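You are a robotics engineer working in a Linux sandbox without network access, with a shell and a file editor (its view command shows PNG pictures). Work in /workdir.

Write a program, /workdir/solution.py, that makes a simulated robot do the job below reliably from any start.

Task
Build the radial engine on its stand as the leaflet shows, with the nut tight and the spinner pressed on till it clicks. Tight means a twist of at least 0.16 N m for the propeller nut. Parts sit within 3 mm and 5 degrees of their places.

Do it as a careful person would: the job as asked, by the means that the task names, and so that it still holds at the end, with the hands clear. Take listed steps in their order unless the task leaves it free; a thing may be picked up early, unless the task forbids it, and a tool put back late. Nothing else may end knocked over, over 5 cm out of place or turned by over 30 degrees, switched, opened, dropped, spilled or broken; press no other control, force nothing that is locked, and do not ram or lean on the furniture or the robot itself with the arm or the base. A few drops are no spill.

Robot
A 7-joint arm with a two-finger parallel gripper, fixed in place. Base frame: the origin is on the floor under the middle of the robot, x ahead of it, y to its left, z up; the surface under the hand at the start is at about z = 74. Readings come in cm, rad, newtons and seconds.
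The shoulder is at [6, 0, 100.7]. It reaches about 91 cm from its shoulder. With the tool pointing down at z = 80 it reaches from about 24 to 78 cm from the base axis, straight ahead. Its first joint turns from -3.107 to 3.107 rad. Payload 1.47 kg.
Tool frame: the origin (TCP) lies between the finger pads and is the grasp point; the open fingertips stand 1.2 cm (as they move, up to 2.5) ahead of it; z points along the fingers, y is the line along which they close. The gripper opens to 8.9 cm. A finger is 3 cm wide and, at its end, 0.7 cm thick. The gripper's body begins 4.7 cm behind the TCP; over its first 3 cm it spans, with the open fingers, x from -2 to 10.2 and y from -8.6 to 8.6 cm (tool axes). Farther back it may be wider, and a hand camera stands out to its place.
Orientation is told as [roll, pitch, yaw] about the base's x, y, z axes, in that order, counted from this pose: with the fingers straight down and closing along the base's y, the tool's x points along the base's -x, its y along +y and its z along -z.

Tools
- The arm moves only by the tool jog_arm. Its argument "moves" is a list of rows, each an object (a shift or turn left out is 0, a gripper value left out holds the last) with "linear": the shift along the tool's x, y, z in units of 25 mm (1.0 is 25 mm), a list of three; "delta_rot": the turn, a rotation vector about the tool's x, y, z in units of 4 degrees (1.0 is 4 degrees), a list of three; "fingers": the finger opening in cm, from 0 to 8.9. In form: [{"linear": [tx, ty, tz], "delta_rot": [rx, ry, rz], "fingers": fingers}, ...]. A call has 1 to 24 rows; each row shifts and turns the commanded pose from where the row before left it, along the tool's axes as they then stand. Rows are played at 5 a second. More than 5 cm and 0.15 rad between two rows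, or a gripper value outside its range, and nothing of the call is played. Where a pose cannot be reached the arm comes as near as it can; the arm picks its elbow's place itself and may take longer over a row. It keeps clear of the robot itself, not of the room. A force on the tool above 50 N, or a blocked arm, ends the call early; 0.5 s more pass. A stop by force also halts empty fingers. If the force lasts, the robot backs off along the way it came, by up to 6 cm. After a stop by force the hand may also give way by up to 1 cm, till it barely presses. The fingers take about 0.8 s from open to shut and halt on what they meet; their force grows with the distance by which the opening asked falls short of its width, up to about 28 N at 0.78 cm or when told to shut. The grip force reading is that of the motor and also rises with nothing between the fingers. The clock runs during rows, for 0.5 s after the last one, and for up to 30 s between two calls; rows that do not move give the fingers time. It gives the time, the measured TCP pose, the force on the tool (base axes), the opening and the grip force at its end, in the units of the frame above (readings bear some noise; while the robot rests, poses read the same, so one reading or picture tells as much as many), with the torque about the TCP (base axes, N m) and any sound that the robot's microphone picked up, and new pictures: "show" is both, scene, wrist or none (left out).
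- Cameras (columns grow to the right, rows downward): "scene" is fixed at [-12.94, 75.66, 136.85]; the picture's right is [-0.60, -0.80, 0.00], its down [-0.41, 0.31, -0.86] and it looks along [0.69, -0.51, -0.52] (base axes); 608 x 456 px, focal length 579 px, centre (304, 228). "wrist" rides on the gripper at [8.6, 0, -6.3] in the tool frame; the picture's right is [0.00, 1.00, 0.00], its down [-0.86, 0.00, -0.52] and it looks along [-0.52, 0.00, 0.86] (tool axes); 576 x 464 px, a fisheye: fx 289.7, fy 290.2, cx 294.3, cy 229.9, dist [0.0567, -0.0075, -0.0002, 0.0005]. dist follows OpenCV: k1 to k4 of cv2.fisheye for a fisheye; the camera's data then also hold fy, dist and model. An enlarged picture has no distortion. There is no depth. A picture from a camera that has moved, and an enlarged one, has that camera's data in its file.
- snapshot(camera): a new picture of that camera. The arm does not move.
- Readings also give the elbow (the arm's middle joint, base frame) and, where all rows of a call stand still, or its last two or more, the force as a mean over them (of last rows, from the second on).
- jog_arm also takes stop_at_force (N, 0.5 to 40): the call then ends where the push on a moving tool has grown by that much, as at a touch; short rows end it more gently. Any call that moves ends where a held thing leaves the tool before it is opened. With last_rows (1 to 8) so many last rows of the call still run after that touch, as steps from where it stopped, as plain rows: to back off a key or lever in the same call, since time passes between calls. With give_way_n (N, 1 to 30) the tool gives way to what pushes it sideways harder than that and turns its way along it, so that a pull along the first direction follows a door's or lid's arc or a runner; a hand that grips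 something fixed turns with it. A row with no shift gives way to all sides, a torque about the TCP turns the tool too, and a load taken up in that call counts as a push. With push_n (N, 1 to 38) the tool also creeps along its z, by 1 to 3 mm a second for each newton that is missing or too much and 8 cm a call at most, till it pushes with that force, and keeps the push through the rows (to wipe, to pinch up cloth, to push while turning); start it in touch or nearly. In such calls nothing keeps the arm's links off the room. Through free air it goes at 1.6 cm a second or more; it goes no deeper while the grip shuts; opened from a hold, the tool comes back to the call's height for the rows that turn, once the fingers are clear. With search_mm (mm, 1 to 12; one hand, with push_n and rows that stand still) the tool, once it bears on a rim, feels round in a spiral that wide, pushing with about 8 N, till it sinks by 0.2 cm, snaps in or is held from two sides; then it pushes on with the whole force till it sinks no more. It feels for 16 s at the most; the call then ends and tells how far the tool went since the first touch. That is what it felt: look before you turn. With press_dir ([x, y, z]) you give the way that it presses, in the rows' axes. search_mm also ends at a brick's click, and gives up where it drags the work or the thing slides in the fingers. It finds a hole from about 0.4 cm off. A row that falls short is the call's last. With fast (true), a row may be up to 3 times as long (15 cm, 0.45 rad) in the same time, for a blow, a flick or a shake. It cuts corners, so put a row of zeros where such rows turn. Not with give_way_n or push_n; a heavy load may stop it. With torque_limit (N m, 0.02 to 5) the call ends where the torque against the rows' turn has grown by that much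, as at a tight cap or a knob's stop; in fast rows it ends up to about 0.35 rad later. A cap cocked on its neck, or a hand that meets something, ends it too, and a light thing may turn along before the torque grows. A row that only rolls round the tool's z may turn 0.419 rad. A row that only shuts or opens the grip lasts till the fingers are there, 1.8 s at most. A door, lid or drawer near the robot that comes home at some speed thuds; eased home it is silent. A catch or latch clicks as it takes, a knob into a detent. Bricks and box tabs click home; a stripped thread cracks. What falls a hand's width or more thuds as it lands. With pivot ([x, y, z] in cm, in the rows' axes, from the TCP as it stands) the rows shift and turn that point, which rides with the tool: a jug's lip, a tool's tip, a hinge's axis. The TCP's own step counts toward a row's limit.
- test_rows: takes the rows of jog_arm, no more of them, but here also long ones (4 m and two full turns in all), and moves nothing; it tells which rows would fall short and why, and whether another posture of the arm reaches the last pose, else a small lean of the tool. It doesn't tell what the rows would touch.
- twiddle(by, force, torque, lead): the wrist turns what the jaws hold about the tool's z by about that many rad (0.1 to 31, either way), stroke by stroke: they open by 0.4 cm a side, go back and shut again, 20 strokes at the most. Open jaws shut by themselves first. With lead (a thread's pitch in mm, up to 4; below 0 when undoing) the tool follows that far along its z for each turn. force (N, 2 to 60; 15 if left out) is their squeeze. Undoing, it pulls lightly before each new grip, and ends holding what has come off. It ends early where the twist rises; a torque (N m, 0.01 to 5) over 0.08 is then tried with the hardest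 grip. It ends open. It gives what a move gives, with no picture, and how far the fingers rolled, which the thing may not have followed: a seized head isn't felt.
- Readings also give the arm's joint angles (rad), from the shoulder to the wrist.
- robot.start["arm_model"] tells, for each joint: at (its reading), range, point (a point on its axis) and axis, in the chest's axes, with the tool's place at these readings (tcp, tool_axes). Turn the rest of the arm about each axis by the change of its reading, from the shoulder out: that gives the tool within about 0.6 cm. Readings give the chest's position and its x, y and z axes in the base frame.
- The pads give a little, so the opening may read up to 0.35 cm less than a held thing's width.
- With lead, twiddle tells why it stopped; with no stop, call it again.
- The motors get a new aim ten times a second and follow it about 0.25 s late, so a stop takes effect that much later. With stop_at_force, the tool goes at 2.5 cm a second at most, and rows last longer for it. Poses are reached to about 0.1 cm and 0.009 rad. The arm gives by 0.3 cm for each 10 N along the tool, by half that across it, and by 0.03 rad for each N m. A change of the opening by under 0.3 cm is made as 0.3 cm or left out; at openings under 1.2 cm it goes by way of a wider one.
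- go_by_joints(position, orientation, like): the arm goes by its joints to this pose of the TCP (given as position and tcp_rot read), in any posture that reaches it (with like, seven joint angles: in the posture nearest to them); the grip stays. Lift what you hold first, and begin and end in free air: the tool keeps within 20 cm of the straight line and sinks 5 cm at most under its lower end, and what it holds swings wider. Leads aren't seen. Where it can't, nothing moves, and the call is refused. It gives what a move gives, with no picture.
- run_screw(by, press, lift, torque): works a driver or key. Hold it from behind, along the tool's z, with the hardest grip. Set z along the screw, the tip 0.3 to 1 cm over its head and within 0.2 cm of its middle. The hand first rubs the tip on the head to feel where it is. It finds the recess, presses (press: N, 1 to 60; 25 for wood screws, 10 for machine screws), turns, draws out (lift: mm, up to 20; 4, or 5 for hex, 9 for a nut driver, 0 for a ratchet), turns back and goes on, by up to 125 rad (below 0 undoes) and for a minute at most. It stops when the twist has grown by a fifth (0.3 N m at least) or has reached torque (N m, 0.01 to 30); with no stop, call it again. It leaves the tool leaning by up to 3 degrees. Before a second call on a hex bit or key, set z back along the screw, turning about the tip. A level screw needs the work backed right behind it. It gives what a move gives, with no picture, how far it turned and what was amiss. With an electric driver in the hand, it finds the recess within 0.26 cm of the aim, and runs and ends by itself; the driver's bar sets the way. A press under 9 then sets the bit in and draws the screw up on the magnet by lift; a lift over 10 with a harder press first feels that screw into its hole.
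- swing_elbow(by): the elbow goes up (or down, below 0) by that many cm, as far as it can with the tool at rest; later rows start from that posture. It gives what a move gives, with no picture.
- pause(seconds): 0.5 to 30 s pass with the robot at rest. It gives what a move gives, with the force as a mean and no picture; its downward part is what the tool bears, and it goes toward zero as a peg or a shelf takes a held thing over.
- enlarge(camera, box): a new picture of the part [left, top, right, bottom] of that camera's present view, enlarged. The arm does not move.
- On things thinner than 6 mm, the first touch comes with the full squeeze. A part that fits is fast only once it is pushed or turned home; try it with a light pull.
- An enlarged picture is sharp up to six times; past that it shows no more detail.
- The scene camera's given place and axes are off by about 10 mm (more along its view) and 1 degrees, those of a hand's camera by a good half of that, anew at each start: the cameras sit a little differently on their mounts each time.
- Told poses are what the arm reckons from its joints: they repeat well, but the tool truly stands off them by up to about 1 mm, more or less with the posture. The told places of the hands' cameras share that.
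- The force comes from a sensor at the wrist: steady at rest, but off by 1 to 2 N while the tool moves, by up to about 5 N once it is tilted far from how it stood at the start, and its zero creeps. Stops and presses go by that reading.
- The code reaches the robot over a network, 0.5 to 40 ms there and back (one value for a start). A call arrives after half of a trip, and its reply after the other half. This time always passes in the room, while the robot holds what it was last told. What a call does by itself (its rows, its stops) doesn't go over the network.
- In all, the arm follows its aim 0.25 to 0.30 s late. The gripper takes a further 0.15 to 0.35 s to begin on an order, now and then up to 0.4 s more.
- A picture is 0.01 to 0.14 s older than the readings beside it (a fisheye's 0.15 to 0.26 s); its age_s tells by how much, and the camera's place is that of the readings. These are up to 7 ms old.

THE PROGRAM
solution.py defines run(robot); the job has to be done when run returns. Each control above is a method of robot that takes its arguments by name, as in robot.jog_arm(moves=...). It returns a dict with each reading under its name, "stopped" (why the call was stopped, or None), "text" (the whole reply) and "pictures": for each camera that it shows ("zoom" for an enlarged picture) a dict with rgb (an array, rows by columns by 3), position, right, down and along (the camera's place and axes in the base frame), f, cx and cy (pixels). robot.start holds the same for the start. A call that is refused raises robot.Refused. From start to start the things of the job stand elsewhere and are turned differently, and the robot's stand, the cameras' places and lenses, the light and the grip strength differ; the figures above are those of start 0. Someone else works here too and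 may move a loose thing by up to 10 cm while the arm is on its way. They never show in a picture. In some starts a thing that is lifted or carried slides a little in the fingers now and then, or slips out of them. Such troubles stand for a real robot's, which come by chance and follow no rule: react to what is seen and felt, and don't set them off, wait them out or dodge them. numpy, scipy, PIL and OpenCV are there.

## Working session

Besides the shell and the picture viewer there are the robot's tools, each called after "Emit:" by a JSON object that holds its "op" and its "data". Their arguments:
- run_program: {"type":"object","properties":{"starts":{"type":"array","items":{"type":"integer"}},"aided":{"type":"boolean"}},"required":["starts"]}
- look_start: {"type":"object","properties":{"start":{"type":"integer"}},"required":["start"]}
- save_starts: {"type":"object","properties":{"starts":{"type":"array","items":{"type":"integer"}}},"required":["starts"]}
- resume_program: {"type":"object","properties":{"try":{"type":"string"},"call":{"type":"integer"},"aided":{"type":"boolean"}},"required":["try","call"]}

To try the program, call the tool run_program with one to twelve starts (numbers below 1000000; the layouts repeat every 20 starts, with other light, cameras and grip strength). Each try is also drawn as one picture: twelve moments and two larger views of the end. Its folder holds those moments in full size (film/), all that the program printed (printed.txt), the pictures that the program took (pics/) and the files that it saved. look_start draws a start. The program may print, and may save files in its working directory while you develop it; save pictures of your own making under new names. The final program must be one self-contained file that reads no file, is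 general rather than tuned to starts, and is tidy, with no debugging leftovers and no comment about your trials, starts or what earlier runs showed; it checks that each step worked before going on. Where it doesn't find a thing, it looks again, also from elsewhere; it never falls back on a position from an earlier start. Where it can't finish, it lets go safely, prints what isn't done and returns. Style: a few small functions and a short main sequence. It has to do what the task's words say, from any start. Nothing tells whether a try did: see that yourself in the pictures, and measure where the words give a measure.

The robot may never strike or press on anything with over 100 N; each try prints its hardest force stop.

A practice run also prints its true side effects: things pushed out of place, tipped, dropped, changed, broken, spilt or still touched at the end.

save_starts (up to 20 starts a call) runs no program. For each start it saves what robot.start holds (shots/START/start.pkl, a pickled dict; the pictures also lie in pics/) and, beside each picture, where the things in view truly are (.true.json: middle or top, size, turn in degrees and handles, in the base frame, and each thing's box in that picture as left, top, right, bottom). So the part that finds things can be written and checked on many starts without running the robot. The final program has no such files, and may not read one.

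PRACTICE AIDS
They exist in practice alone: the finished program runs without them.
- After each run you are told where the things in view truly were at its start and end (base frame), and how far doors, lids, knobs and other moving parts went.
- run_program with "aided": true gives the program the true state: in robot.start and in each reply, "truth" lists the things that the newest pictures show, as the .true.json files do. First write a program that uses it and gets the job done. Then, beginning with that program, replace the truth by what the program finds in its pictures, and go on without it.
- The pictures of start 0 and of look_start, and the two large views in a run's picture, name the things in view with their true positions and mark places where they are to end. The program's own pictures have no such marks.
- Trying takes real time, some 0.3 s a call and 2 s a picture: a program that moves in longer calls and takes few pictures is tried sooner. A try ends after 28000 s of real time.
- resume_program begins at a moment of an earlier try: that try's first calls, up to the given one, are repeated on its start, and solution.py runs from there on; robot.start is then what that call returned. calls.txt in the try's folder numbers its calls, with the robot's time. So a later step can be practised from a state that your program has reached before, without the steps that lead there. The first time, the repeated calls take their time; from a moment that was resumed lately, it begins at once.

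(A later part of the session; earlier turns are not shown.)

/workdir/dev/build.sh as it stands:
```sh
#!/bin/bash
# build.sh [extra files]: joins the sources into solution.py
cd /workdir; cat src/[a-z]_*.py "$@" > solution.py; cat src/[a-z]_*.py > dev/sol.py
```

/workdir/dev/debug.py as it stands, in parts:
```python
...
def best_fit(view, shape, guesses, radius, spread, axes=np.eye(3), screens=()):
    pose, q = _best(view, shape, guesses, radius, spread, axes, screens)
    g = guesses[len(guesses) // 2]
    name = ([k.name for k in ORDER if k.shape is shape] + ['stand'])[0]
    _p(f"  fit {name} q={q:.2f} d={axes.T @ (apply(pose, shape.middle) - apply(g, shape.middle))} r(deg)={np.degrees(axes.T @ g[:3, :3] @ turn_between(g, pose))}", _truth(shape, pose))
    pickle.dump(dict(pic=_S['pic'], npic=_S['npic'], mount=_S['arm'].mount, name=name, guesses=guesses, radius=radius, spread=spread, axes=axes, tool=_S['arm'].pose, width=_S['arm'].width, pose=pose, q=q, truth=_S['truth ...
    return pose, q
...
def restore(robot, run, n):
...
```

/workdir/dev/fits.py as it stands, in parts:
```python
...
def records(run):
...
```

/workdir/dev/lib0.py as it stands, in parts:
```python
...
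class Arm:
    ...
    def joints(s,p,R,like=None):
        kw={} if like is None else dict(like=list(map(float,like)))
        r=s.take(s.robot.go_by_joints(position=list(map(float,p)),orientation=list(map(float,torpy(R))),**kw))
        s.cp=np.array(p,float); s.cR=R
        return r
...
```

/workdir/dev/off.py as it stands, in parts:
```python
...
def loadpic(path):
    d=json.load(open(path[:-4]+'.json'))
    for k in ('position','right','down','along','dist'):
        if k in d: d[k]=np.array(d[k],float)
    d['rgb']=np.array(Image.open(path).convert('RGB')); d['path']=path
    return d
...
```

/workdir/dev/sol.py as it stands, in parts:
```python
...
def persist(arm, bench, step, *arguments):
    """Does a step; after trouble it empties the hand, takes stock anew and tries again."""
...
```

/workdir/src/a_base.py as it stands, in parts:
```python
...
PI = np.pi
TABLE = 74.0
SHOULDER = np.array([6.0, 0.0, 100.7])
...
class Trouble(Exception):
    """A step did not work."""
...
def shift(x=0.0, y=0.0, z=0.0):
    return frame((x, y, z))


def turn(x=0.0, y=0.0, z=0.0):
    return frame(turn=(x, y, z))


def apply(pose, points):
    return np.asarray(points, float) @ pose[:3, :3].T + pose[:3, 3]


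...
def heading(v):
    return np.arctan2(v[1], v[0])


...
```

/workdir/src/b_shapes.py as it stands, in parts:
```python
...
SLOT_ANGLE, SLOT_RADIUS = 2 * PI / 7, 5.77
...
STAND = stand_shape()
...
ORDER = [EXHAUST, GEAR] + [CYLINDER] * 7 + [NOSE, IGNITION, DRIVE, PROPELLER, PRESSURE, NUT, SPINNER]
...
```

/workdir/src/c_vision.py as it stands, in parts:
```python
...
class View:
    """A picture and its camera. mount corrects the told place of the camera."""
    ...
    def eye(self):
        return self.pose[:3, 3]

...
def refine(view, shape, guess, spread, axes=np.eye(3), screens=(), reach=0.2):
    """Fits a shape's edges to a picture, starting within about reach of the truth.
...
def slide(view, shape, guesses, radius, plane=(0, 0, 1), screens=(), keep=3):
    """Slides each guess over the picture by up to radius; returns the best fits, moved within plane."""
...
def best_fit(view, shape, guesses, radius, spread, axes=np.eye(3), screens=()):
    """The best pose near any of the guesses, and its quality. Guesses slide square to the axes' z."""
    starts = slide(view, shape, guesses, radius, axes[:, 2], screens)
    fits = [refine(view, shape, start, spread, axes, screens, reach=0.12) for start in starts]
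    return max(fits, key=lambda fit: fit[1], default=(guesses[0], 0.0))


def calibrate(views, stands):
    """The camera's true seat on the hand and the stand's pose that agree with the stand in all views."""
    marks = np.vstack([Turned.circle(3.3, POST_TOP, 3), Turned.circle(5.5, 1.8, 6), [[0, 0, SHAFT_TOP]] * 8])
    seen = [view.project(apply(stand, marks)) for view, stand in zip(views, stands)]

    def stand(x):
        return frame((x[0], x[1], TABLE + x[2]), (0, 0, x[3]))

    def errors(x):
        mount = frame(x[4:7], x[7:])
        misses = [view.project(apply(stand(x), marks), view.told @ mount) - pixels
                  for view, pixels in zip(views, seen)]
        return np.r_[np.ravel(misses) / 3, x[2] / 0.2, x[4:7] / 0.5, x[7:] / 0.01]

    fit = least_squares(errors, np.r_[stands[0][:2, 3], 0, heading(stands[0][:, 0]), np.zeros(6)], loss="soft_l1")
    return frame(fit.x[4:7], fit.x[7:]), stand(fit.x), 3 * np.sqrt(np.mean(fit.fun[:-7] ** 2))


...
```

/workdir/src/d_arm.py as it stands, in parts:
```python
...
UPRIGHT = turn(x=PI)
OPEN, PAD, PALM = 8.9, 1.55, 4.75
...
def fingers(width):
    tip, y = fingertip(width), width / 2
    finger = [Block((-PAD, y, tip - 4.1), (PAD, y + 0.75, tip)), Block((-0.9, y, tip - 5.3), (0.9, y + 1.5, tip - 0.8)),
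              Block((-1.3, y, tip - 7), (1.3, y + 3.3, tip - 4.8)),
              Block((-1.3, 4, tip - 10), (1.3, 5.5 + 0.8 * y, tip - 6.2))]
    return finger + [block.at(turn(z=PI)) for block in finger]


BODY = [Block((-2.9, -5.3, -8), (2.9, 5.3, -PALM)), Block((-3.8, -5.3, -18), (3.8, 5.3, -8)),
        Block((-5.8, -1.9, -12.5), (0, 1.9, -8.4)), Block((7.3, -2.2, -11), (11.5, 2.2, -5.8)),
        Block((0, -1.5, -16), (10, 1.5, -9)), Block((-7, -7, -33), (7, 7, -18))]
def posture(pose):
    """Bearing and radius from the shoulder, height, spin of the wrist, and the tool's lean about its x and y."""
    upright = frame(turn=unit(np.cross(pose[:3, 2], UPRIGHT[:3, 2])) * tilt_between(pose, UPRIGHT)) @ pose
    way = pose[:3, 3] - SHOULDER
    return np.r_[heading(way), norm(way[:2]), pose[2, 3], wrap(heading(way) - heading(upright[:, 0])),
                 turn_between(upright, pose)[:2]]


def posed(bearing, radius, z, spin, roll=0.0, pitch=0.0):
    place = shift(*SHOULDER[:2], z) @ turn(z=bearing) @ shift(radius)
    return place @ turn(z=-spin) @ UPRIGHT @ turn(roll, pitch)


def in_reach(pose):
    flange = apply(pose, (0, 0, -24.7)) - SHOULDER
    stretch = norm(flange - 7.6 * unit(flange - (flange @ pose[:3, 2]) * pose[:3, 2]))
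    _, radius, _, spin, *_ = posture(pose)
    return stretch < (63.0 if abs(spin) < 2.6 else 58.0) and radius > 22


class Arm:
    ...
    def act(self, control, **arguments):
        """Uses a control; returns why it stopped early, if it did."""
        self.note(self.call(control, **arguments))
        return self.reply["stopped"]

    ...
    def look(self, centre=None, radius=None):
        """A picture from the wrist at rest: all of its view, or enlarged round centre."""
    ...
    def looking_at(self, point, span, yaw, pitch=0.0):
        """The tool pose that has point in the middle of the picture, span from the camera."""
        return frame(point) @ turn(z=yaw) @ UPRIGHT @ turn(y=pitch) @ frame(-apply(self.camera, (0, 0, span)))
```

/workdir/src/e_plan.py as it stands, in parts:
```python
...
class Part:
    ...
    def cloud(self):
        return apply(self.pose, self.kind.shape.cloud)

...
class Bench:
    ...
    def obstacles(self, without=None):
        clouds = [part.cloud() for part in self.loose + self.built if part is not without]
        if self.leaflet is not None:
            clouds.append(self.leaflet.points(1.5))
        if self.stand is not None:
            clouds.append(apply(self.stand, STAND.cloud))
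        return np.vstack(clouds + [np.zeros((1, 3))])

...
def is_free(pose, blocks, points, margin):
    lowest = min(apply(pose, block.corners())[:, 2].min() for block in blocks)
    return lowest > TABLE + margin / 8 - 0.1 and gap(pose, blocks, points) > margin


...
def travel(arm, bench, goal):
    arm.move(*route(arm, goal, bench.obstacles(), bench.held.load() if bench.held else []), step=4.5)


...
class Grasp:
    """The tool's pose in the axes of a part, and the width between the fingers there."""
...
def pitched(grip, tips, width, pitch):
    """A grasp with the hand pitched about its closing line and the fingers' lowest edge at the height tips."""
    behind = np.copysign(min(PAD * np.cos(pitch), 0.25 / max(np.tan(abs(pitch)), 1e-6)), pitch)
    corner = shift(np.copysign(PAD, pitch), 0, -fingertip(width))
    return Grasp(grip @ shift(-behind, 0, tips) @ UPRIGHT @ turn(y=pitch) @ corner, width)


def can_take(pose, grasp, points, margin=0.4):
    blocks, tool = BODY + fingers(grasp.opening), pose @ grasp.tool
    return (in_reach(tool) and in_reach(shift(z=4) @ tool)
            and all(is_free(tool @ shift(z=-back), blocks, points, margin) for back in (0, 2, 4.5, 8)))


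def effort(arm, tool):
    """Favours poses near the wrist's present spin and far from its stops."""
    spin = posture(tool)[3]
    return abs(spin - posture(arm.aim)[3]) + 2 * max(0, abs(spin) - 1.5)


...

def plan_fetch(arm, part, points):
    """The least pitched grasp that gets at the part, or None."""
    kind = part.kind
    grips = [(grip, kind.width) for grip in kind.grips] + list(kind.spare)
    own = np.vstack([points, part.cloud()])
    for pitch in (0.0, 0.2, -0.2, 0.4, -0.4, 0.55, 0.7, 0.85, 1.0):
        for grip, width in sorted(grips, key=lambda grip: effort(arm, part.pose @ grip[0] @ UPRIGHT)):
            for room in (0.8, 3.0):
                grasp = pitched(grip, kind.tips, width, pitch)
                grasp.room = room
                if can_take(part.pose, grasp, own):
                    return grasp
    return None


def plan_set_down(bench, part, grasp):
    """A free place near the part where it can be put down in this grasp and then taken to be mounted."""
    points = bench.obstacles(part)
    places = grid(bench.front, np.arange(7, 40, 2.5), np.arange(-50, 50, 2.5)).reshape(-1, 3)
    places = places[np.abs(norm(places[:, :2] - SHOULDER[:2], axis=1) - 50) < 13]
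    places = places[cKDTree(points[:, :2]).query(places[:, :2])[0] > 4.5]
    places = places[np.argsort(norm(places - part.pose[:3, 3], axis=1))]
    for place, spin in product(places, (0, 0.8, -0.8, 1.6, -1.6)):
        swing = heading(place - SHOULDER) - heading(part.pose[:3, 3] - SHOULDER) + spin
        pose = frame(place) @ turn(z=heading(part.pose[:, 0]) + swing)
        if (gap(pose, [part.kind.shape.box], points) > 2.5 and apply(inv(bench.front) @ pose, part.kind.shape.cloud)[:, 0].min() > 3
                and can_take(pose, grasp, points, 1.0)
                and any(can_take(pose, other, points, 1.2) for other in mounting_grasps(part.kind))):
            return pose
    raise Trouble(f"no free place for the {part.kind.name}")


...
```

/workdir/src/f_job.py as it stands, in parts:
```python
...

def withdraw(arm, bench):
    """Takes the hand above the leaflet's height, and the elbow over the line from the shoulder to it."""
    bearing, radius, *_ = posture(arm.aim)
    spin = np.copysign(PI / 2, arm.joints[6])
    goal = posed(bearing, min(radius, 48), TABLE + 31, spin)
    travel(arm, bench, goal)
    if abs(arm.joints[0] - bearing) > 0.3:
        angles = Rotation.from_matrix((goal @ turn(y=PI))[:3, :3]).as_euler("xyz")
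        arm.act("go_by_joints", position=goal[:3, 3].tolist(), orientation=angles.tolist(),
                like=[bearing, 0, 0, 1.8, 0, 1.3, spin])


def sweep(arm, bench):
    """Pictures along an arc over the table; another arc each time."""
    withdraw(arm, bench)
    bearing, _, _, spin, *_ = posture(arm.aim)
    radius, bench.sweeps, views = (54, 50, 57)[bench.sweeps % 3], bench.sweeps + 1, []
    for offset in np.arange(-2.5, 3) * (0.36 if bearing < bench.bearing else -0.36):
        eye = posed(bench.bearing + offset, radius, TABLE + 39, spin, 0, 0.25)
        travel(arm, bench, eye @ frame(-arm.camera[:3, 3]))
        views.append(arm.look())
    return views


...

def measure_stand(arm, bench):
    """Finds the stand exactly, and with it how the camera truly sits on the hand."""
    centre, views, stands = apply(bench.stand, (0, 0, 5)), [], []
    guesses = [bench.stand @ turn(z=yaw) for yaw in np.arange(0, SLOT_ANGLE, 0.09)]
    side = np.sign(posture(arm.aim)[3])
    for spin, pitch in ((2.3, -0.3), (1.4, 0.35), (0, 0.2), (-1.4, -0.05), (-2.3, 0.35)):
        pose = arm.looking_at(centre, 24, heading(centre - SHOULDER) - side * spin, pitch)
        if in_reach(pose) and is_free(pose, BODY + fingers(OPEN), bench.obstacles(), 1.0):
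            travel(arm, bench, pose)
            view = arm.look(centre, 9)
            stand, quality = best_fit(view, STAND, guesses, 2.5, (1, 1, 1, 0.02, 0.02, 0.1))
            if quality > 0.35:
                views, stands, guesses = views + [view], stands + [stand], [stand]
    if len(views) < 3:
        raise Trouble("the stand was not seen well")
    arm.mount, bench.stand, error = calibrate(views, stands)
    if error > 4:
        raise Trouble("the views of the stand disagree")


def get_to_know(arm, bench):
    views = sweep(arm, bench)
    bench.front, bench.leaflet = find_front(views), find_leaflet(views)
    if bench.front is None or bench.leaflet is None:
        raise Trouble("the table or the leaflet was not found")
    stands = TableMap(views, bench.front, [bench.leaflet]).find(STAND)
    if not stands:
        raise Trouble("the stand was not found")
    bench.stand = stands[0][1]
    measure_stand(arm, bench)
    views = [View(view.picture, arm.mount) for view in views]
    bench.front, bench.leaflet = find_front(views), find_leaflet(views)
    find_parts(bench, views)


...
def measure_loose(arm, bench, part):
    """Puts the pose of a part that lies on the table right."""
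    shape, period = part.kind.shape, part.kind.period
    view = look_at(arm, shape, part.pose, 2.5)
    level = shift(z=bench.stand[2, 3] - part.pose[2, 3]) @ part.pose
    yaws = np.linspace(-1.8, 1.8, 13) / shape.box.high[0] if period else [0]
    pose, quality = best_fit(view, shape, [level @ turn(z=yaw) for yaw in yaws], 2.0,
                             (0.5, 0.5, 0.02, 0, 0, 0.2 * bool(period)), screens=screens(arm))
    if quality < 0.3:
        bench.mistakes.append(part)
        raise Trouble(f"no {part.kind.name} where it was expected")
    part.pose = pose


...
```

```bash
cd /workdir && python - <<'EOF'
p='src/c_vision.py'; s=open(p).read()
old=s[s.index('    starts = slide(view, shape, guesses, radius, axes[:, 2], screens)'):s.index('def calibrate')]
s=s.replace(old,'''    fits = [(guesses[0], 0.0)]
    for span in (radius, 0.6):
        starts = slide(view, shape, guesses, span, axes[:, 2], screens)
        fits += [refine(view, shape, start, spread, axes, screens, reach=0.12) for start in starts]
        fits.sort(key=lambda fit: -fit[1])
        guesses = [fits[0][0]]
    return fits[0]


''')
s=s.replace("x[2] / 0.2, x[4:7] / 0.5","x[2] / 0.1, x[4:7] / 0.5")
open(p,'w').write(s)

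p='src/f_job.py'; s=open(p).read()
old=s[s.index('def measure_stand'):s.index('def get_to_know')]
s=s.replace(old,'''def measure_stand(arm, bench):
    """Finds the stand exactly, and with it how the camera truly sits on the hand."""
    centre, side, pictures = apply(bench.stand, (0, 0, 5)), np.sign(posture(arm.aim)[3]), []
    for spin, pitch in ((2.3, -0.3), (1.4, 0.35), (0, 0.2), (-1.4, -0.05), (-2.3, 0.35)):
        pose = arm.looking_at(centre, 24, heading(centre - SHOULDER) - side * spin, pitch)
        if in_reach(pose) and is_free(pose, BODY + fingers(OPEN), bench.obstacles(), 1.0):
            travel(arm, bench, pose)
            pictures.append(arm.look(centre, 9).picture)

    def fit_all(guesses):
        views = [View(picture, arm.mount) for picture in pictures]
        fits = [(view, *best_fit(view, STAND, guesses, 2.5, (1, 1, 1, 0.02, 0.02, 0.1))) for view in views]
        fits = sorted((fit for fit in fits if fit[2] > 0.4), key=lambda fit: -fit[2])
        if len(fits) < 3:
            raise Trouble("the stand was not seen well")
        return [fit[:2] for rank, fit in enumerate(fits) if rank < 3 or fit[2] > 0.8 * fits[0][2]]

    stand = fit_all([bench.stand @ turn(z=yaw) for yaw in np.arange(0, SLOT_ANGLE, 0.09)])[0][1]
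    for _ in range(2):
        arm.mount, stand, error = calibrate(*zip(*fit_all([stand])))
    if error > 2:
        raise Trouble("the views of the stand disagree")
    bench.stand = stand


''')
old=s[s.index('def withdraw'):s.index('def sweep')]
s=s.replace(old,'''def withdraw(arm, bench):
    """Takes the hand above the leaflet's height, and the elbow over the line from the shoulder to it."""
    bearing, spin = posture(arm.aim)[0], np.copysign(PI / 2, arm.joints[6])
    goal = posed(bearing, 54, TABLE + 34, spin)
    travel(arm, bench, goal)
    if abs(arm.joints[0] - bearing) > 0.3:
        angles = Rotation.from_matrix((goal @ turn(y=PI))[:3, :3]).as_euler("xyz")
        with suppress(Trouble):
            arm.act("go_by_joints", position=goal[:3, 3].tolist(), orientation=angles.tolist(),
                    like=[bearing, 0.2, 0, 1.5, 0, 1.4, spin])


''')
s=s.replace('''    level = shift(z=bench.stand[2, 3] - part.pose[2, 3]) @ part.pose
''','').replace("[level @ turn(z=yaw) for yaw in yaws]","[part.pose @ turn(z=yaw) for yaw in yaws]").replace("(0.5, 0.5, 0.02, 0, 0, 0.2 * bool(period))","(0.5, 0.5, 0, 0, 0, 0.2 * bool(period))")
open(p,'w').write(s)

p='src/d_arm.py'; s=open(p).read()
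s=s.replace("def in_reach(pose):","def in_reach(pose, limit=63.0):").replace("return stretch < (63.0 if abs(spin) < 2.6 else 58.0) and radius > 22","return stretch < (limit if abs(spin) < 2.6 else 58.0) and radius > 22")
open(p,'w').write(s)

p='src/e_plan.py'; s=open(p).read()
s=s.replace('''def can_take(pose, grasp, points, margin=0.4):
    blocks, tool = BODY + fingers(grasp.opening), pose @ grasp.tool
    return (in_reach(tool) and in_reach(shift(z=4) @ tool)
''','''def can_take(pose, grasp, points, margin=0.4, stretch=63.0):
    blocks, tool = BODY + fingers(grasp.opening), pose @ grasp.tool
    return (in_reach(tool, stretch) and in_reach(shift(z=4) @ tool, stretch)
''')
old=s[s.index('def plan_fetch'):s.index('def plan_set_down')]
s=s.replace(old,'''def plan_fetch(arm, part, points):
    """The least pitched grasp that gets at the part, at the last with the arm stretched and a short hold; or None."""
    kind = part.kind
    grips = sorted([(grip, kind.width) for grip in kind.grips] + list(kind.spare),
                   key=lambda grip: effort(arm, part.pose @ grip[0] @ UPRIGHT))
    points = np.vstack([points, part.cloud()])
    for (stretch, short), pitch in product(((63, 0), (64.4, 0), (64.4, 0.4), (64.7, 0.8)),
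                                           (0.0, 0.2, -0.2, 0.4, -0.4, 0.55, 0.7, 0.85, 1.0)):
        for (grip, width), room in product(grips, (0.8, 3.0)):
            grasp = Grasp(pitched(grip @ shift(-short), kind.tips, width, pitch).tool, width, room)
            if can_take(part.pose, grasp, points, 0.4, stretch):
                return grasp
    return None


''')
open(p,'w').write(s)
EOF
bash dev/build.sh dev/debug.py; grep -n "CHECKPOINT" runs/019_start4/log.txt | sed -n 7,10p; sed -n '256,262p' runs/019_start4/calls.txt
cd dev; cat > t12.py <<'EOF'
from fits import *
for run in ('019_start1','019_start2','019_start3','019_start4'):
    R=[r for r in records(run) if r['name']=='stand']
    pictures=[loadpic(r['path']) for r in R]; mount=np.eye(4)
    def fit_all(guesses):
        views = [View(picture, mount) for picture in pictures]
        fits = [(view, *best_fit(view, STAND, guesses, 2.5, (1, 1, 1, 0.02, 0.02, 0.1))) for view in views]
        print('   ',np.array([f[2] for f in fits]))
        fits = sorted((fit for fit in fits if fit[2] > 0.4), key=lambda fit: -fit[2])
        return [fit[:2] for rank, fit in enumerate(fits) if rank < 3 or fit[2] > 0.8 * fits[0][2]]
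    stand=fit_all(R[0]['guesses'])[0][1]
    for _ in range(2):
        mount,stand,error=calibrate(*zip(*fit_all([stand]))); print(run,mount[:3,3],stand[:3,3],np.degrees(heading(stand[:,0])).round(2),error.round(2))
EOF
time python t12.py
```

```text
91:[203 t336] CHECKPOINT cylinder
103:[227 t372] CHECKPOINT cylinder
110:[258 t424] CHECKPOINT cylinder
117:[285 t480] CHECKPOINT cylinder
256 422.4 s jog_arm
257 423.9 s pause
258 423.9 s snapshot
259 434.5 s jog_arm
260 438.6 s jog_arm
261 440.4 s jog_arm
262 441.9 s pause
    [0.78 0.81 0.81 0.72 0.77]
    [0.78 0.81 0.81 0.72 0.77]
019_start1 [-0.25 -0.16 -0.16] [ 29.56 -29.73  73.97] 6.38 0.35
    [0.78 0.81 0.81 0.72 0.77]
019_start1 [-0.25 -0.16 -0.16] [ 29.56 -29.73  73.97] 6.38 0.35
    [0.84 0.83 0.32 0.45 0.54]
    [0.84 0.83 0.8  0.71 0.79]
019_start2 [ 0.45  0.7  -0.84] [51.78 25.12 73.89] -0.02 0.34
    [0.84 0.83 0.8  0.71 0.79]
019_start2 [ 0.45  0.7  -0.84] [51.78 25.12 73.89] -0.02 0.34
    [0.72 0.75 0.76 0.82 0.79]
    [0.72 0.75 0.77 0.82 0.79]
019_start3 [ 0.11  0.11 -0.25] [26.23 47.27 74.01] 44.86 0.45
    [0.71 0.75 0.76 0.81 0.79]
019_start3 [ 0.11  0.11 -0.25] [26.23 47.27 74.01] 44.86 0.44
    [0.74 0.76 0.76 0.84 0.82]
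    [0.74 0.76 0.76 0.84 0.82]
019_start4 [0.11 0.48 0.18] [61.87 20.12 73.97] 51.23 0.56
    [0.74 0.76 0.76 0.84 0.82]
019_start4 [0.11 0.48 0.18] [61.87 20.12 73.97] 51.23 0.56
real	0m21.901s
user	0m20.645s
sys	0m0.450s
```

```bash
cd /workdir && cat > dev/resume.sh <<'EOF'
#!/bin/bash
# resume.sh RUN CALL [COUNT]: builds a solution that goes on from a checkpoint
cat > /workdir/dev/xr.py <<EOT
def run(robot):
    arm, bench = restore(robot, '$1', $2)
    try:
        for kind in ORDER[len(bench.built):][:${3:-99}]:
            persist(arm, bench, install, kind)
    except Trouble as e:
        print('gave up', e)
EOT
bash /workdir/dev/build.sh dev/debug.py dev/xr.py
EOF
bash dev/resume.sh 019_start4 258 2
```

```text
(no output)
```

Emit:
{"op": "resume_program", "data": {"try": "runs/019_start4", "call": 258, "aided": true}}

```text
start 4: the program ran to its end; ended at 570 s after 84 calls; force stops 0; side effects: none; picture: runs/020_start4/film.png
truly, at the start (base frame, cm): exhaust ring middle [75.5, -19.1, 74.7], turned -158.0 degrees; cam gear middle [51.9, 4.7, 75.7], turned 44.0 degrees; nose case middle [57.7, -9.5, 75.5], turned -110.0 degrees; ignition ring middle [62.4, 2.5, 74.5], turned 105.0 degrees; drive washer middle [54.4, 30.1, 74.5], turned 162.0 degrees; two-blade propeller middle [70.9, 43.1, 74.6], turned -92.0 degrees; pressure washer middle [66.4, -6.9, 74.4], turned 121.0 degrees; engine cylinder middle [46.2, 26.0, 75.2], turned -68.0 degrees; engine cylinder middle [60.1, 37.4, 75.2], turned 119.0 degrees; engine cylinder middle [51.7, 49.0, 75.2], turned 63.0 degrees; engine cylinder middle [48.5, 39.3, 75.2], turned -120.0 degrees; engine cylinder middle [65.8, 34.8, 75.2], turned -88.0 degrees; engine cylinder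 middle [53.5, 62.9, 75.2], turned -115.0 degrees; engine cylinder middle [63.6, 54.2, 75.2], turned 132.0 degrees; propeller nut middle [45.4, -7.3, 74.5], turned 176.0 degrees; spinner middle [48.4, -15.1, 75.4], turned 172.0 degrees
truly, at the end (base frame, cm): exhaust ring middle [61.9, 20.2, 76.3], turned -119.0 degrees; cam gear middle [62.0, 20.0, 79.3], turned 50.0 degrees; nose case middle [57.7, -9.5, 75.5], turned -110.0 degrees; ignition ring middle [62.4, 2.5, 74.5], turned 105.0 degrees; drive washer middle [54.4, 30.1, 74.5], turned 162.0 degrees; two-blade propeller middle [70.9, 43.1, 74.6], turned -92.0 degrees; pressure washer middle [66.4, -6.9, 74.4], turned 121.0 degrees; engine cylinder middle [60.7, 14.4, 78.7], turned -103.0 degrees; engine cylinder middle [60.7, 25.7, 78.7], turned 103.0 degrees; engine cylinder middle [65.6, 24.5, 78.7], turned 51.0 degrees; engine cylinder middle [67.8, 20.0, 78.7], turned 0.0 degrees; engine cylinder middle [65.6, 15.5, 78.7], turned -51.0 degrees; engine cylinder middle [56.8, 17.5, 78.7], turned -154.0 degrees; engine cylinder middle [56.8, 22.5, 78.7], turned 154.0 degrees; propeller nut middle [45.4, -7.3, 74.5], turned 176.0 degrees; spinner middle [48.4, -15.1, 75.4], turned 172.0 degrees
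```

```bash
cd /workdir && cat runs/020_start4/log.txt | cut -c1-230; bash dev/build.sh dev/debug.py
```

```text
[258 t424] CHECKPOINT cylinder
[263 t437]   fit cylinder q=0.71 d=[ 0.42  0.63 -0.  ] r(deg)=[-0.   -0.    3.73] err [-0.33 -0.01 -0.  ] yaw -0.7 truetilt 0
[269 t449] take (0.0s) cylinder post [ 0.79 85.83 80.91  0.11 -0.    0.84] w 6.44 q [ 0.64  1.32  0.32  0.79 -0.94  0.28  0.71] F [0.4, 0.3, -0.1]
[274 t460] set_down (0.0s) post [ 0.81 55.75 82.08  0.11 -0.    0.85] w 8.05 q [ 1.83  1.   -1.26  2.38 -0.71 -0.84  1.35] F [0.2, 0.3, -0.1]
[278 t468]   fit cylinder q=0.80 d=[0.23 0.32 0.  ] r(deg)=[-0.   -0.   -0.51] err [-0.15  0.11  0.  ] yaw 0.1 truetilt 0
[284 t478] take (0.0s) cylinder post [ 0.82 62.92 81.   -1.44  0.   -0.  ] w 2.53 q [ 0.16  0.99  0.98  1.44 -0.85  1.17 -0.99] F [0.0, -0.2, -0.1]
[284 t478] plan_seat (0.0s) drop 0.00
[287 t482]   fit cylinder q=0.82 d=[ 0.12 -0.02 -0.03] r(deg)=[-0.14  0.31 -0.08] err [-0.16  0.16  0.1 ] yaw -0.1 truetilt 0
[290 t487] sink (0.0s) True goal 1.50 h 1.55
[290 t487] enter (0.3s) post [ 0.44 54.74 81.87 -2.25  0.   -0.01] w 2.53 q [-0.51  0.84  1.15  1.85 -0.9   1.07 -1.68] F [0.2, -0.1, 0.1]
[290 t487] sink (0.0s) True goal 2.00 h 1.55
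[291 t488] sink (0.0s) True goal 0.40 h 0.45
[292 t490] sink (0.0s) True goal -0.10 h 0.08
[298 t497]   fit cylinder q=0.83 d=[-0.   -0.05 -0.06] r(deg)=[-0.95 -1.94 -0.07] err [-0.12  0.1   0.  ] yaw 0.0 truetilt 2
[298 t497] install (1.0s) =====cylinder
[298 t497] CHECKPOINT cylinder
[300 t502] withdraw (0.0s) post [  0.44  54.03 108.06  -1.57  -0.    -0.  ] w 8.88 q [ 0.41  0.22  0.03  1.44 -0.01  1.48 -1.57] F [0.0, -0.4, 0.0]
[304 t508]   fit cylinder q=0.80 d=[-0.61 -0.73 -0.  ] r(deg)=[ 0.    0.   -6.54] err [-0.17  0.08 -0.  ] yaw -0.6 truetilt 0
[310 t518] take (0.0s) cylinder post [ 0.92 77.15 81.45 -0.2  -0.    0.39] w 2.53 q [ 0.91  1.    0.    1.11  0.12  0.65 -0.3 ] F [-0.1, -0.1, -0.3]
[315 t528] set_down (0.0s) post [ 0.78 57.71 84.56 -0.21 -0.    0.4 ] w 4.07 q [ 0.74  0.32  0.04  2.16  0.25  0.27 -0.45] F [0.1, 0.0, -0.1]
[320 t538]   fit cylinder q=0.81 d=[-0.02 -0.03 -0.  ] r(deg)=[-0.    0.   -0.81] err [-0.2   0.06 -0.  ] yaw 0.2 truetilt 0
[326 t548] take (0.0s) cylinder post [ 0.79 61.07 81.04  2.96  0.   -0.01] w 2.53 q [ 1.36  0.79 -0.73  1.58  0.6   1.    2.61] F [0.1, -0.2, -0.3]
[326 t548] plan_seat (0.0s) drop 0.00
[329 t554]   fit cylinder q=0.83 d=[0.05 0.03 0.01] r(deg)=[-0.16  0.09  0.92] err [-0.18  0.09 -0.02] yaw -0.5 truetilt 0
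[332 t558]     feel False left [-0.04 -0.09  0.59] F [-2.6, -1.1, 1.8] M [0.03, 0.03, 0.0]
[333 t559]     feel False left [-0.02 -0.01  0.51] F [-0.4, -0.4, -0.1] M [0.04, 0.02, 0.0]
[334 t561] sink (0.0s) True goal 1.50 h 1.57
[334 t561] enter (0.3s) post [ 0.33 52.33 81.94  3.01  0.   -0.01] w 2.53 q [ 1.2   0.6  -0.96  1.98  0.63  0.89  2.58] F [-0.1, -0.4, -0.1]
[334 t561] sink (0.0s) True goal 2.00 h 1.57
[335 t562] sink (0.0s) True goal 0.40 h 0.38
[336 t563] sink (0.0s) True goal -0.10 h -0.02
[342 t570]   fit cylinder q=0.83 d=[ 0.07 -0.05 -0.14] r(deg)=[-0.32  0.05  0.01] err [-0.07  0.08 -0.08] yaw -0.5 truetilt 2
[342 t570] install (0.9s) =====cylinder
```

Emit:
{"op": "run_program", "data": {"starts": [3,5,6,7,8,9,10,11], "aided": true}}

```text
start 3: the program ran to its end; ended at 706 s after 413 calls; force stops 0; side effects: none; picture: runs/021_start3/film.png
truly, at the start (base frame, cm): exhaust ring middle [42.3, 36.3, 74.7], turned -42.0 degrees; cam gear middle [11.3, 42.5, 75.7], turned 98.0 degrees; nose case middle [27.8, 30.4, 75.5], turned -41.0 degrees; ignition ring middle [57.7, 10.7, 74.5], turned -30.0 degrees; drive washer middle [40.6, 21.2, 74.5], turned -176.0 degrees; two-blade propeller middle [14.4, 79.4, 74.6], turned 139.0 degrees; pressure washer middle [63.6, 25.3, 74.4], turned -126.0 degrees; engine cylinder middle [27.5, 63.3, 75.2], turned 79.0 degrees; engine cylinder middle [16.5, 36.9, 75.2], turned 122.0 degrees; engine cylinder middle [9.1, 68.0, 75.2], turned 28.0 degrees; engine cylinder middle [9.5, 52.6, 75.2], turned 73.0 degrees; engine cylinder middle [6.1, 58.8, 75.2], turned -145.0 degrees; engine cylinder middle [-1.6, 64.8, 75.2], turned 85.0 degrees; engine cylinder middle [1.6, 77.1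, 75.2], turned -28.0 degrees; propeller nut middle [42.1, 14.8, 74.5], turned 96.0 degrees; spinner middle [49.0, 45.6, 75.4], turned 87.0 degrees
truly, at the end (base frame, cm): exhaust ring middle [26.3, 48.1, 76.3], turned -18.0 degrees; cam gear middle [26.4, 48.1, 79.3], turned 101.0 degrees; nose case middle [27.8, 30.4, 75.5], turned -41.0 degrees; two-blade propeller middle [14.4, 79.4, 74.6], turned 139.0 degrees; pressure washer middle [63.6, 25.3, 74.4], turned -126.0 degrees; engine cylinder middle [30.5, 52.2, 78.7], turned 45.0 degrees; engine cylinder middle [25.7, 53.9, 78.7], turned 97.0 degrees; engine cylinder middle [29.5, 43.2, 78.7], turned -58.0 degrees; engine cylinder middle [32.2, 47.5, 78.7], turned -6.0 degrees; engine cylinder middle [21.5, 51.2, 78.7], turned 148.0 degrees; engine cylinder middle [21.0, 46.2, 78.7], turned -161.0 degrees; engine cylinder middle [23.9, 40.4, 76.7], turned -91.0 degrees; spinner middle [49.0, 45.6, 75.4], turned 87.0 degrees
Trouble: the cylinder does not sit right
Trouble: the hand cannot get at the cylinder
Trouble: no cylinder where it was expected
Trouble: no cylinder where it was expected
Trouble: no cylinder where it was expected
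Trouble: the hand cannot get at the cylinder
Not mounted: cylinder, nose case, ignition ring, drive washer, propeller, pressure washer, propeller nut, spinner

start 5: the program ran to its end; ended at 592 s after 338 calls; force stops 0; side effects: none; picture: runs/021_start5/film.png
truly, at the start (base frame, cm): exhaust ring middle [53.5, -3.1, 74.7], turned -88.0 degrees; cam gear middle [40.3, 19.9, 75.7], turned -17.0 degrees; nose case middle [45.6, -16.6, 75.5], turned -105.0 degrees; ignition ring middle [67.0, -12.2, 74.5], turned -106.0 degrees; drive washer middle [40.8, 2.4, 74.5], turned 57.0 degrees; two-blade propeller middle [61.5, 56.7, 74.6], turned 89.0 degrees; pressure washer middle [66.8, 4.1, 74.4], turned 137.0 degrees; engine cylinder middle [55.8, 40.4, 75.2], turned 115.0 degrees; engine cylinder middle [79.0, 42.7, 75.2], turned 108.0 degrees; engine cylinder middle [67.4, 26.0, 75.2], turned 52.0 degrees; engine cylinder middle [46.0, 45.0, 75.2], turned -129.0 degrees; engine cylinder middle [39.9, 31.6, 75.2], turned -170.0 degrees; engine cylinder middle [43.0, 58.2, 75.2], turned 158.0 degrees; engine cylinder middle [54.5, 56.1, 75.2], turned 23.0 degrees; propeller nut middle [45.3, 7.8, 74.5], turned 30.0 degrees; spinner middle [55.6, 8.5, 75.4], turned 146.0 degrees
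truly, at the end (base frame, cm): exhaust ring middle [51.9, 20.1, 76.3], turned -44.0 degrees; cam gear middle [52.0, 20.0, 79.3], turned -16.0 degrees; ignition ring middle [67.0, -12.2, 74.5], turned -106.0 degrees; two-blade propeller middle [61.5, 56.7, 74.6], turned 89.0 degrees; pressure washer middle [66.8, 4.1, 74.4], turned 137.0 degrees; engine cylinder middle [57.8, 20.0, 78.7], turned 0.0 degrees; engine cylinder middle [79.0, 42.7, 75.2], turned 108.0 degrees; engine cylinder middle [55.6, 24.6, 78.7], turned 51.0 degrees; engine cylinder middle [55.6, 15.5, 78.7], turned -51.0 degrees; engine cylinder middle [50.7, 25.7, 78.7], turned 103.0 degrees; engine cylinder middle [43.0, 58.2, 75.2], turned 158.0 degrees; engine cylinder middle [54.5, 56.1, 75.2], turned 23.0 degrees; spinner middle [55.6, 8.5, 75.4], turned 146.0 degrees
Trouble: the fingers met something on the way to the exhaust ring
Trouble: the hand cannot get at the cylinder
Trouble: the hand cannot get at the cylinder
Trouble: the hand cannot get at the cylinder
Trouble: the hand cannot get at the cylinder
Trouble: the hand cannot get at the cylinder
Trouble: the hand cannot get at the cylinder
Not mounted: cylinder, cylinder, cylinder, nose case, ignition ring, drive washer, propeller, pressure washer, propeller nut, spinner

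start 6: the program ran to its end; ended at 534 s after 318 calls; force stops 0; side effects: none; picture: runs/021_start6/film.png
truly, at the start (base frame, cm): exhaust ring middle [61.1, -8.1, 74.7], turned 0.0 degrees; cam gear middle [60.6, 21.9, 75.7], turned 169.0 degrees; nose case middle [47.1, -10.8, 75.5], turned -46.0 degrees; ignition ring middle [77.6, -24.2, 74.5], turned 134.0 degrees; drive washer middle [55.0, -24.6, 74.5], turned -137.0 degrees; two-blade propeller middle [66.9, 34.7, 74.6], turned -93.0 degrees; pressure washer middle [54.4, -31.4, 74.4], turned 92.0 degrees; engine cylinder middle [45.2, 11.5, 75.2], turned -95.0 degrees; engine cylinder middle [53.2, 22.6, 75.2], turned -176.0 degrees; engine cylinder middle [46.4, 35.1, 75.2], turned -167.0 degrees; engine cylinder middle [49.2, 49.1, 75.2], turned 84.0 degrees; engine cylinder middle [55.6, 27.6, 75.2], turned 168.0 degrees; engine cylinder middle [77.2, 40.2, 75.2], turned -116.0 degrees; engine cylinder middle [42.1, 50.5, 75.2], turned 49.0 degrees; propeller nut middle [73.2, -1.6, 74.5], turned 163.0 degrees; spinner middle [48.7, -20.3, 75.4], turned -157.0 degrees
truly, at the end (base frame, cm): exhaust ring middle [57.7, 9.7, 76.5], turned 20.0 degrees; cam gear middle [57.0, 10.1, 79.3], turned 149.0 degrees; nose case middle [47.1, -10.8, 75.5], turned -46.0 degrees; ignition ring middle [77.6, -24.2, 74.5], turned 134.0 degrees; drive washer middle [55.0, -24.6, 74.5], turned -137.0 degrees; two-blade propeller middle [66.9, 34.7, 74.6], turned -93.0 degrees; pressure washer middle [54.4, -31.4, 74.4], turned 92.0 degrees; engine cylinder middle [55.7, 4.4, 78.7], turned -103.0 degrees; engine cylinder middle [55.7, 15.7, 78.7], turned 103.0 degrees; engine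 cylinder middle [51.8, 12.6, 78.7], turned 154.0 degrees; engine cylinder middle [49.2, 49.1, 75.2], turned 84.0 degrees; engine cylinder middle [60.6, 14.6, 78.7], turned 51.0 degrees; engine cylinder middle [77.2, 40.2, 75.2], turned -116.0 degrees; engine cylinder middle [42.1, 50.5, 75.2], turned 49.0 degrees; propeller nut middle [73.2, -1.6, 74.5], turned 163.0 degrees; spinner middle [48.7, -20.3, 75.4], turned -157.0 degrees
Trouble: the hand cannot get at the cylinder
Trouble: the hand cannot get at the cylinder
Trouble: the hand cannot get at the cylinder
Trouble: the hand cannot get at the cylinder
Trouble: the hand cannot get at the cylinder
Trouble: the hand cannot get at the cylinder
Not mounted: cylinder, cylinder, cylinder, nose case, ignition ring, drive washer, propeller, pressure washer, propeller nut, spinner

start 7: the program ran to its end; ended at 1087 s after 586 calls; force stops 0; side effects: none; picture: runs/021_start7/film.png
truly, at the start (base frame, cm): exhaust ring middle [61.5, 29.4, 74.7], turned -126.0 degrees; cam gear middle [31.2, 31.3, 75.7], turned 65.0 degrees; nose case middle [51.0, 47.2, 75.5], turned 28.0 degrees; ignition ring middle [65.0, 10.0, 74.5], turned -80.0 degrees; drive washer middle [57.7, 42.6, 74.5], turned 131.0 degrees; two-blade propeller middle [23.2, 75.8, 74.6], turned 130.0 degrees; pressure washer middle [79.7, 33.0, 74.4], turned -78.0 degrees; engine cylinder middle [23.1, 57.2, 75.2], turned 68.0 degrees; engine cylinder middle [2.6, 62.2, 75.2], turned 129.0 degrees; engine cylinder middle [16.9, 70.3, 75.2], turned 117.0 degrees; engine cylinder middle [21.7, 40.3, 75.2], turned -40.0 degrees; engine cylinder middle [13.6, 50.0, 75.2], turned -123.0 degrees; engine cylinder middle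 [32.0, 56.5, 75.2], turned 62.0 degrees; engine cylinder middle [39.6, 63.2, 75.2], turned -56.0 degrees; propeller nut middle [44.1, 26.4, 74.5], turned 91.0 degrees; spinner middle [49.3, 23.9, 75.4], turned 73.0 degrees
truly, at the end (base frame, cm): exhaust ring middle [36.7, 43.9, 76.3], turned -87.0 degrees; nose case middle [36.8, 43.9, 81.5], turned 43.0 degrees; ignition ring middle [36.8, 43.8, 81.3], turned -36.0 degrees; drive washer middle [36.8, 43.9, 83.5], turned 148.0 degrees; two-blade propeller middle [36.8, 43.8, 84.6], turned 127.0 degrees; engine cylinder middle [36.1, 49.6, 78.7], turned 96.0 degrees; engine cylinder middle [34.9, 38.4, 78.7], turned -109.0 degrees; engine cylinder middle [31.3, 41.9, 78.7], turned -161.0 degrees; engine cylinder middle [39.9, 39.0, 78.7], turned -58.0 degrees; engine cylinder middle [31.9, 46.9, 78.7], turned 148.0 degrees; engine cylinder middle [40.9, 47.9, 78.7], turned 45.0 degrees; engine cylinder middle [42.5, 43.2, 78.7], turned -6.0 degrees; propeller nut middle [36.8, 43.8, 86.7], turned 105.0 degrees; spinner middle [36.8, 43.8, 88.8], turned 96.0 degrees; crankcase stand middle [36.8, 43.8, 81.1], turned -45.0 degrees; leaflet middle [60.0, 67.1, 87.3], turned -54.0 degrees
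Trouble: the arm fell short
Trouble: the arm fell short
Trouble: the arm fell short
Trouble: the arm fell short
Trouble: the arm fell short
Trouble: the arm fell short
Not mounted: spinner

start 8: the program ran to its end; ended at 988 s after 586 calls; force stops 0; side effects: none; picture: runs/021_start8/film.png
truly, at the start (base frame, cm): exhaust ring middle [44.0, -30.8, 74.7], turned -138.0 degrees; cam gear middle [60.8, -28.8, 75.7], turned 113.0 degrees; nose case middle [37.0, -49.6, 75.5], turned 168.0 degrees; ignition ring middle [24.5, -29.0, 74.5], turned -11.0 degrees; drive washer middle [42.6, -16.4, 74.5], turned 53.0 degrees; two-blade propeller middle [83.2, -5.3, 74.6], turned 153.0 degrees; pressure washer middle [14.2, -40.5, 74.4], turned 95.0 degrees; engine cylinder middle [76.6, -17.5, 75.2], turned -44.0 degrees; engine cylinder middle [57.0, -6.0, 75.2], turned -172.0 degrees; engine cylinder middle [44.8, -8.4, 75.2], turned -76.0 degrees; engine cylinder middle [64.4, -1.7, 75.2], turned -111.0 degrees; engine cylinder middle [72.3, 13.2, 75.2], turned -153.0 degrees; engine cylinder middle [87.9, 11.3, 75.2], turned -171.0 degrees; engine cylinder middle [60.5, 7.7, 75.2], turned 56.0 degrees; propeller nut middle [27.9, -37.7, 74.5], turned -117.0 degrees; spinner middle [24.8, -48.0, 75.4], turned -173.0 degrees
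truly, at the end (base frame, cm): exhaust ring middle [54.5, -19.1, 76.3], turned -137.0 degrees; nose case middle [54.5, -19.1, 81.5], turned -157.0 degrees; ignition ring middle [54.5, -19.1, 81.3], turned 25.0 degrees; drive washer middle [54.4, -19.1, 83.5], turned -31.0 degrees; two-blade propeller middle [54.5, -19.1, 84.6], turned -129.0 degrees; pressure washer middle [14.2, -40.5, 74.4], turned 95.0 degrees; engine cylinder middle [60.2, -18.4, 78.7], turned 6.0 degrees; engine cylinder middle [53.8, -24.8, 78.7], turned -96.0 degrees; engine cylinder middle [58.6, -23.2, 78.7], turned -45.0 degrees; engine cylinder middle [49.5, -22.2, 78.7], turned -148.0 degrees; engine cylinder middle [49.0, -17.2, 78.7], turned 161.0 degrees; engine cylinder middle [52.5, -13.6, 78.7], turned 109.0 degrees; engine cylinder middle [57.5, -14.2, 78.7], turned 58.0 degrees; propeller nut middle [27.9, -37.7, 74.5], turned -117.0 degrees; spinner middle [24.8, -48.0, 75.4], turned -173.0 degrees
Trouble: no cam gear where it was expected
Trouble: the propeller does not sit right
Trouble: the hand cannot get at the propeller
Trouble: no propeller in sight
Trouble: no propeller in sight
Trouble: no propeller where it was expected
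Trouble: no propeller where it was expected
Not mounted: propeller, pressure washer, propeller nut, spinner

start 9: the program ran to its end; ended at 968 s after 559 calls; force stops 0; side effects: none; picture: runs/021_start9/film.png
truly, at the start (base frame, cm): exhaust ring middle [46.7, 40.1, 74.7], turned 45.0 degrees; cam gear middle [10.7, 52.2, 75.7], turned -18.0 degrees; nose case middle [42.3, 25.5, 75.5], turned 51.0 degrees; ignition ring middle [57.3, 33.4, 74.5], turned 72.0 degrees; drive washer middle [19.0, 38.0, 74.5], turned 24.0 degrees; two-blade propeller middle [26.5, 72.0, 74.6], turned -48.0 degrees; pressure washer middle [32.1, 25.7, 74.4], turned 24.0 degrees; engine cylinder middle [9.0, 61.1, 75.2], turned 43.0 degrees; engine cylinder middle [41.3, 58.6, 75.2], turned -93.0 degrees; engine cylinder middle [-0.8, 61.1, 75.2], turned 145.0 degrees; engine cylinder middle [3.8, 77.2, 75.2], turned 171.0 degrees; engine cylinder middle [20.9, 60.8, 75.2], turned -105.0 degrees; engine cylinder middle [12.2, 69.7, 75.2], turned 27.0 degrees; engine cylinder middle [16.0, 46.0, 75.2], turned -166.0 degrees; propeller nut middle [50.6, 29.7, 74.5], turned 37.0 degrees; spinner middle [48.3, 17.7, 75.4], turned -8.0 degrees
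truly, at the end (base frame, cm): exhaust ring middle [33.7, 46.7, 76.5], turned 42.0 degrees; nose case middle [33.2, 46.1, 81.5], turned 52.0 degrees; ignition ring middle [33.2, 46.0, 81.3], turned 82.0 degrees; drive washer middle [33.2, 46.1, 83.5], turned -25.0 degrees; two-blade propeller middle [21.6, 53.7, 77.7], turned -20.0 degrees; pressure washer middle [32.1, 25.7, 74.4], turned 24.0 degrees; engine cylinder middle [38.8, 47.5, 78.7], turned 14.0 degrees; engine cylinder middle [37.8, 42.6, 78.7], turned -37.0 degrees; engine cylinder middle [27.5, 47.2, 78.7], turned 169.0 degrees; engine cylinder middle [28.8, 42.3, 78.7], turned -140.0 degrees; engine cylinder middle [30.5, 51.2, 78.7], turned 117.0 degrees; engine cylinder middle [33.3, 40.3, 78.7], turned -89.0 degrees; engine cylinder middle [35.6, 51.4, 78.7], turned 66.0 degrees; propeller nut middle [50.6, 29.7, 74.5], turned 37.0 degrees; spinner middle [48.3, 17.7, 75.4], turned -8.0 degrees; crankcase stand middle [33.2, 46.1, 81.1], turned -76.0 degrees
Trouble: stopped in row 7: the held thing left the tool; the commanded pose is now the measured one
Trouble: the propeller is not to be seen in its place
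Trouble: no propeller where it was expected
Trouble: no propeller where it was expected
Trouble: no propeller where it was expected
Trouble: no propeller where it was expected
Not mounted: propeller, pressure washer, propeller nut, spinner

start 10: the program ran to its end; ended at 1248 s after 664 calls; force stops 0; side effects: none; picture: runs/021_start10/film.png
truly, at the start (base frame, cm): exhaust ring middle [61.9, 41.3, 74.7], turned -30.0 degrees; cam gear middle [68.7, 26.7, 75.7], turned 105.0 degrees; nose case middle [78.0, 34.8, 75.5], turned 92.0 degrees; ignition ring middle [73.7, 17.0, 74.5], turned 104.0 degrees; drive washer middle [51.8, 20.7, 74.5], turned -119.0 degrees; two-blade propeller middle [38.5, 70.8, 74.6], turned 139.0 degrees; pressure washer middle [64.6, 15.9, 74.4], turned -104.0 degrees; engine cylinder middle [7.9, 69.8, 75.2], turned 137.0 degrees; engine cylinder middle [33.4, 57.7, 75.2], turned -177.0 degrees; engine cylinder middle [24.2, 72.5, 75.2], turned 96.0 degrees; engine cylinder middle [16.1, 59.8, 75.2], turned -94.0 degrees; engine cylinder middle [46.7, 30.6, 75.2], turned -103.0 degrees; engine cylinder middle [38.9, 39.4, 75.2], turned 157.0 degrees; engine cylinder middle [32.1, 66.8, 75.2], turned 25.0 degrees; propeller nut middle [47.0, 40.1, 74.5], turned 148.0 degrees; spinner middle [56.9, 30.0, 75.4], turned 48.0 degrees
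truly, at the end (base frame, cm): exhaust ring middle [43.7, 51.0, 76.3], turned 0.0 degrees; nose case middle [43.8, 50.9, 81.5], turned 168.0 degrees; ignition ring middle [43.9, 50.9, 81.3], turned 150.0 degrees; drive washer middle [43.8, 50.9, 83.5], turned -89.0 degrees; two-blade propeller middle [43.8, 50.9, 84.6], turned 128.0 degrees; engine cylinder middle [38.4, 49.0, 78.7], turned -161.0 degrees; engine cylinder middle [38.9, 53.9, 78.7], turned 148.0 degrees; engine cylinder middle [47.9, 55.0, 78.7], turned 45.0 degrees; engine cylinder middle [42.0, 45.4, 78.7], turned -109.0 degrees; engine cylinder middle [47.0, 46.0, 78.7], turned -58.0 degrees; engine cylinder middle [43.2, 56.7, 78.7], turned 97.0 degrees; engine cylinder middle [49.6, 50.3, 78.7], turned -6.0 degrees; propeller nut middle [43.9, 50.9, 86.7], turned -176.0 degrees; spinner middle [43.9, 50.9, 88.8], turned 77.0 degrees; crankcase stand middle [43.9, 50.9, 81.1], turned -45.0 degrees
Trouble: stopped in row 6: the held thing left the tool; the commanded pose is now the measured one
Trouble: the arm fell short
Trouble: no spinner where it was expected
Trouble: no spinner where it was expected
Trouble: no spinner where it was expected
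Trouble: the arm fell short
Trouble: the arm fell short
Not mounted: spinner

start 11: the program ran to its end; ended at 328 s after 179 calls; force stops 0; side effects: none; picture: runs/021_start11/film.png
truly, at the start (base frame, cm): exhaust ring middle [66.6, 8.3, 74.7], turned -92.0 degrees; cam gear middle [45.0, 34.0, 75.7], turned -138.0 degrees; nose case middle [48.7, 2.1, 75.5], turned 6.0 degrees; ignition ring middle [65.7, -16.7, 74.5], turned -72.0 degrees; drive washer middle [41.4, 15.8, 74.5], turned -117.0 degrees; two-blade propeller middle [64.8, 49.2, 74.6], turned -97.0 degrees; pressure washer middle [57.2, 1.3, 74.4], turned -12.0 degrees; engine cylinder middle [40.4, 48.4, 75.2], turned 88.0 degrees; engine cylinder middle [51.4, 51.5, 75.2], turned 24.0 degrees; engine cylinder middle [53.0, 61.1, 75.2], turned 24.0 degrees; engine cylinder middle [42.0, 23.8, 75.2], turned -105.0 degrees; engine cylinder middle [72.2, 41.2, 75.2], turned -72.0 degrees; engine cylinder middle [44.9, 40.2, 75.2], turned 158.0 degrees; engine cylinder middle [54.7, 36.4, 75.2], turned -22.0 degrees; propeller nut middle [48.3, 15.0, 74.5], turned -178.0 degrees; spinner middle [57.9, -19.3, 75.4], turned 58.0 degrees
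truly, at the end (base frame, cm): exhaust ring middle [56.4, 24.8, 76.5], turned -81.0 degrees; nose case middle [48.7, 2.1, 75.5], turned 6.0 degrees; ignition ring middle [65.7, -16.7, 74.5], turned -72.0 degrees; drive washer middle [41.4, 15.8, 74.5], turned -117.0 degrees; two-blade propeller middle [64.8, 49.2, 74.6], turned -97.0 degrees; pressure washer middle [57.2, 1.3, 74.4], turned -12.0 degrees; engine cylinder middle [42.0, 23.8, 75.2], turned -105.0 degrees; engine cylinder middle [72.2, 41.2, 75.2], turned -72.0 degrees; engine cylinder middle [54.7, 36.4, 75.2], turned -22.0 degrees; propeller nut middle [48.3, 15.0, 74.5], turned -178.0 degrees; spinner middle [57.9, -19.3, 75.4], turned 58.0 degrees
Trouble: the exhaust ring does not sit right
Trouble: no exhaust ring in sight
Trouble: no exhaust ring in sight
Trouble: no exhaust ring in sight
Trouble: no exhaust ring in sight
Trouble: no exhaust ring in sight
Not mounted: exhaust ring, cam gear, cylinder, cylinder, cylinder, cylinder, cylinder, cylinder, cylinder, nose case, ignition ring, drive washer, propeller, pressure washer, propeller nut, spinner
```

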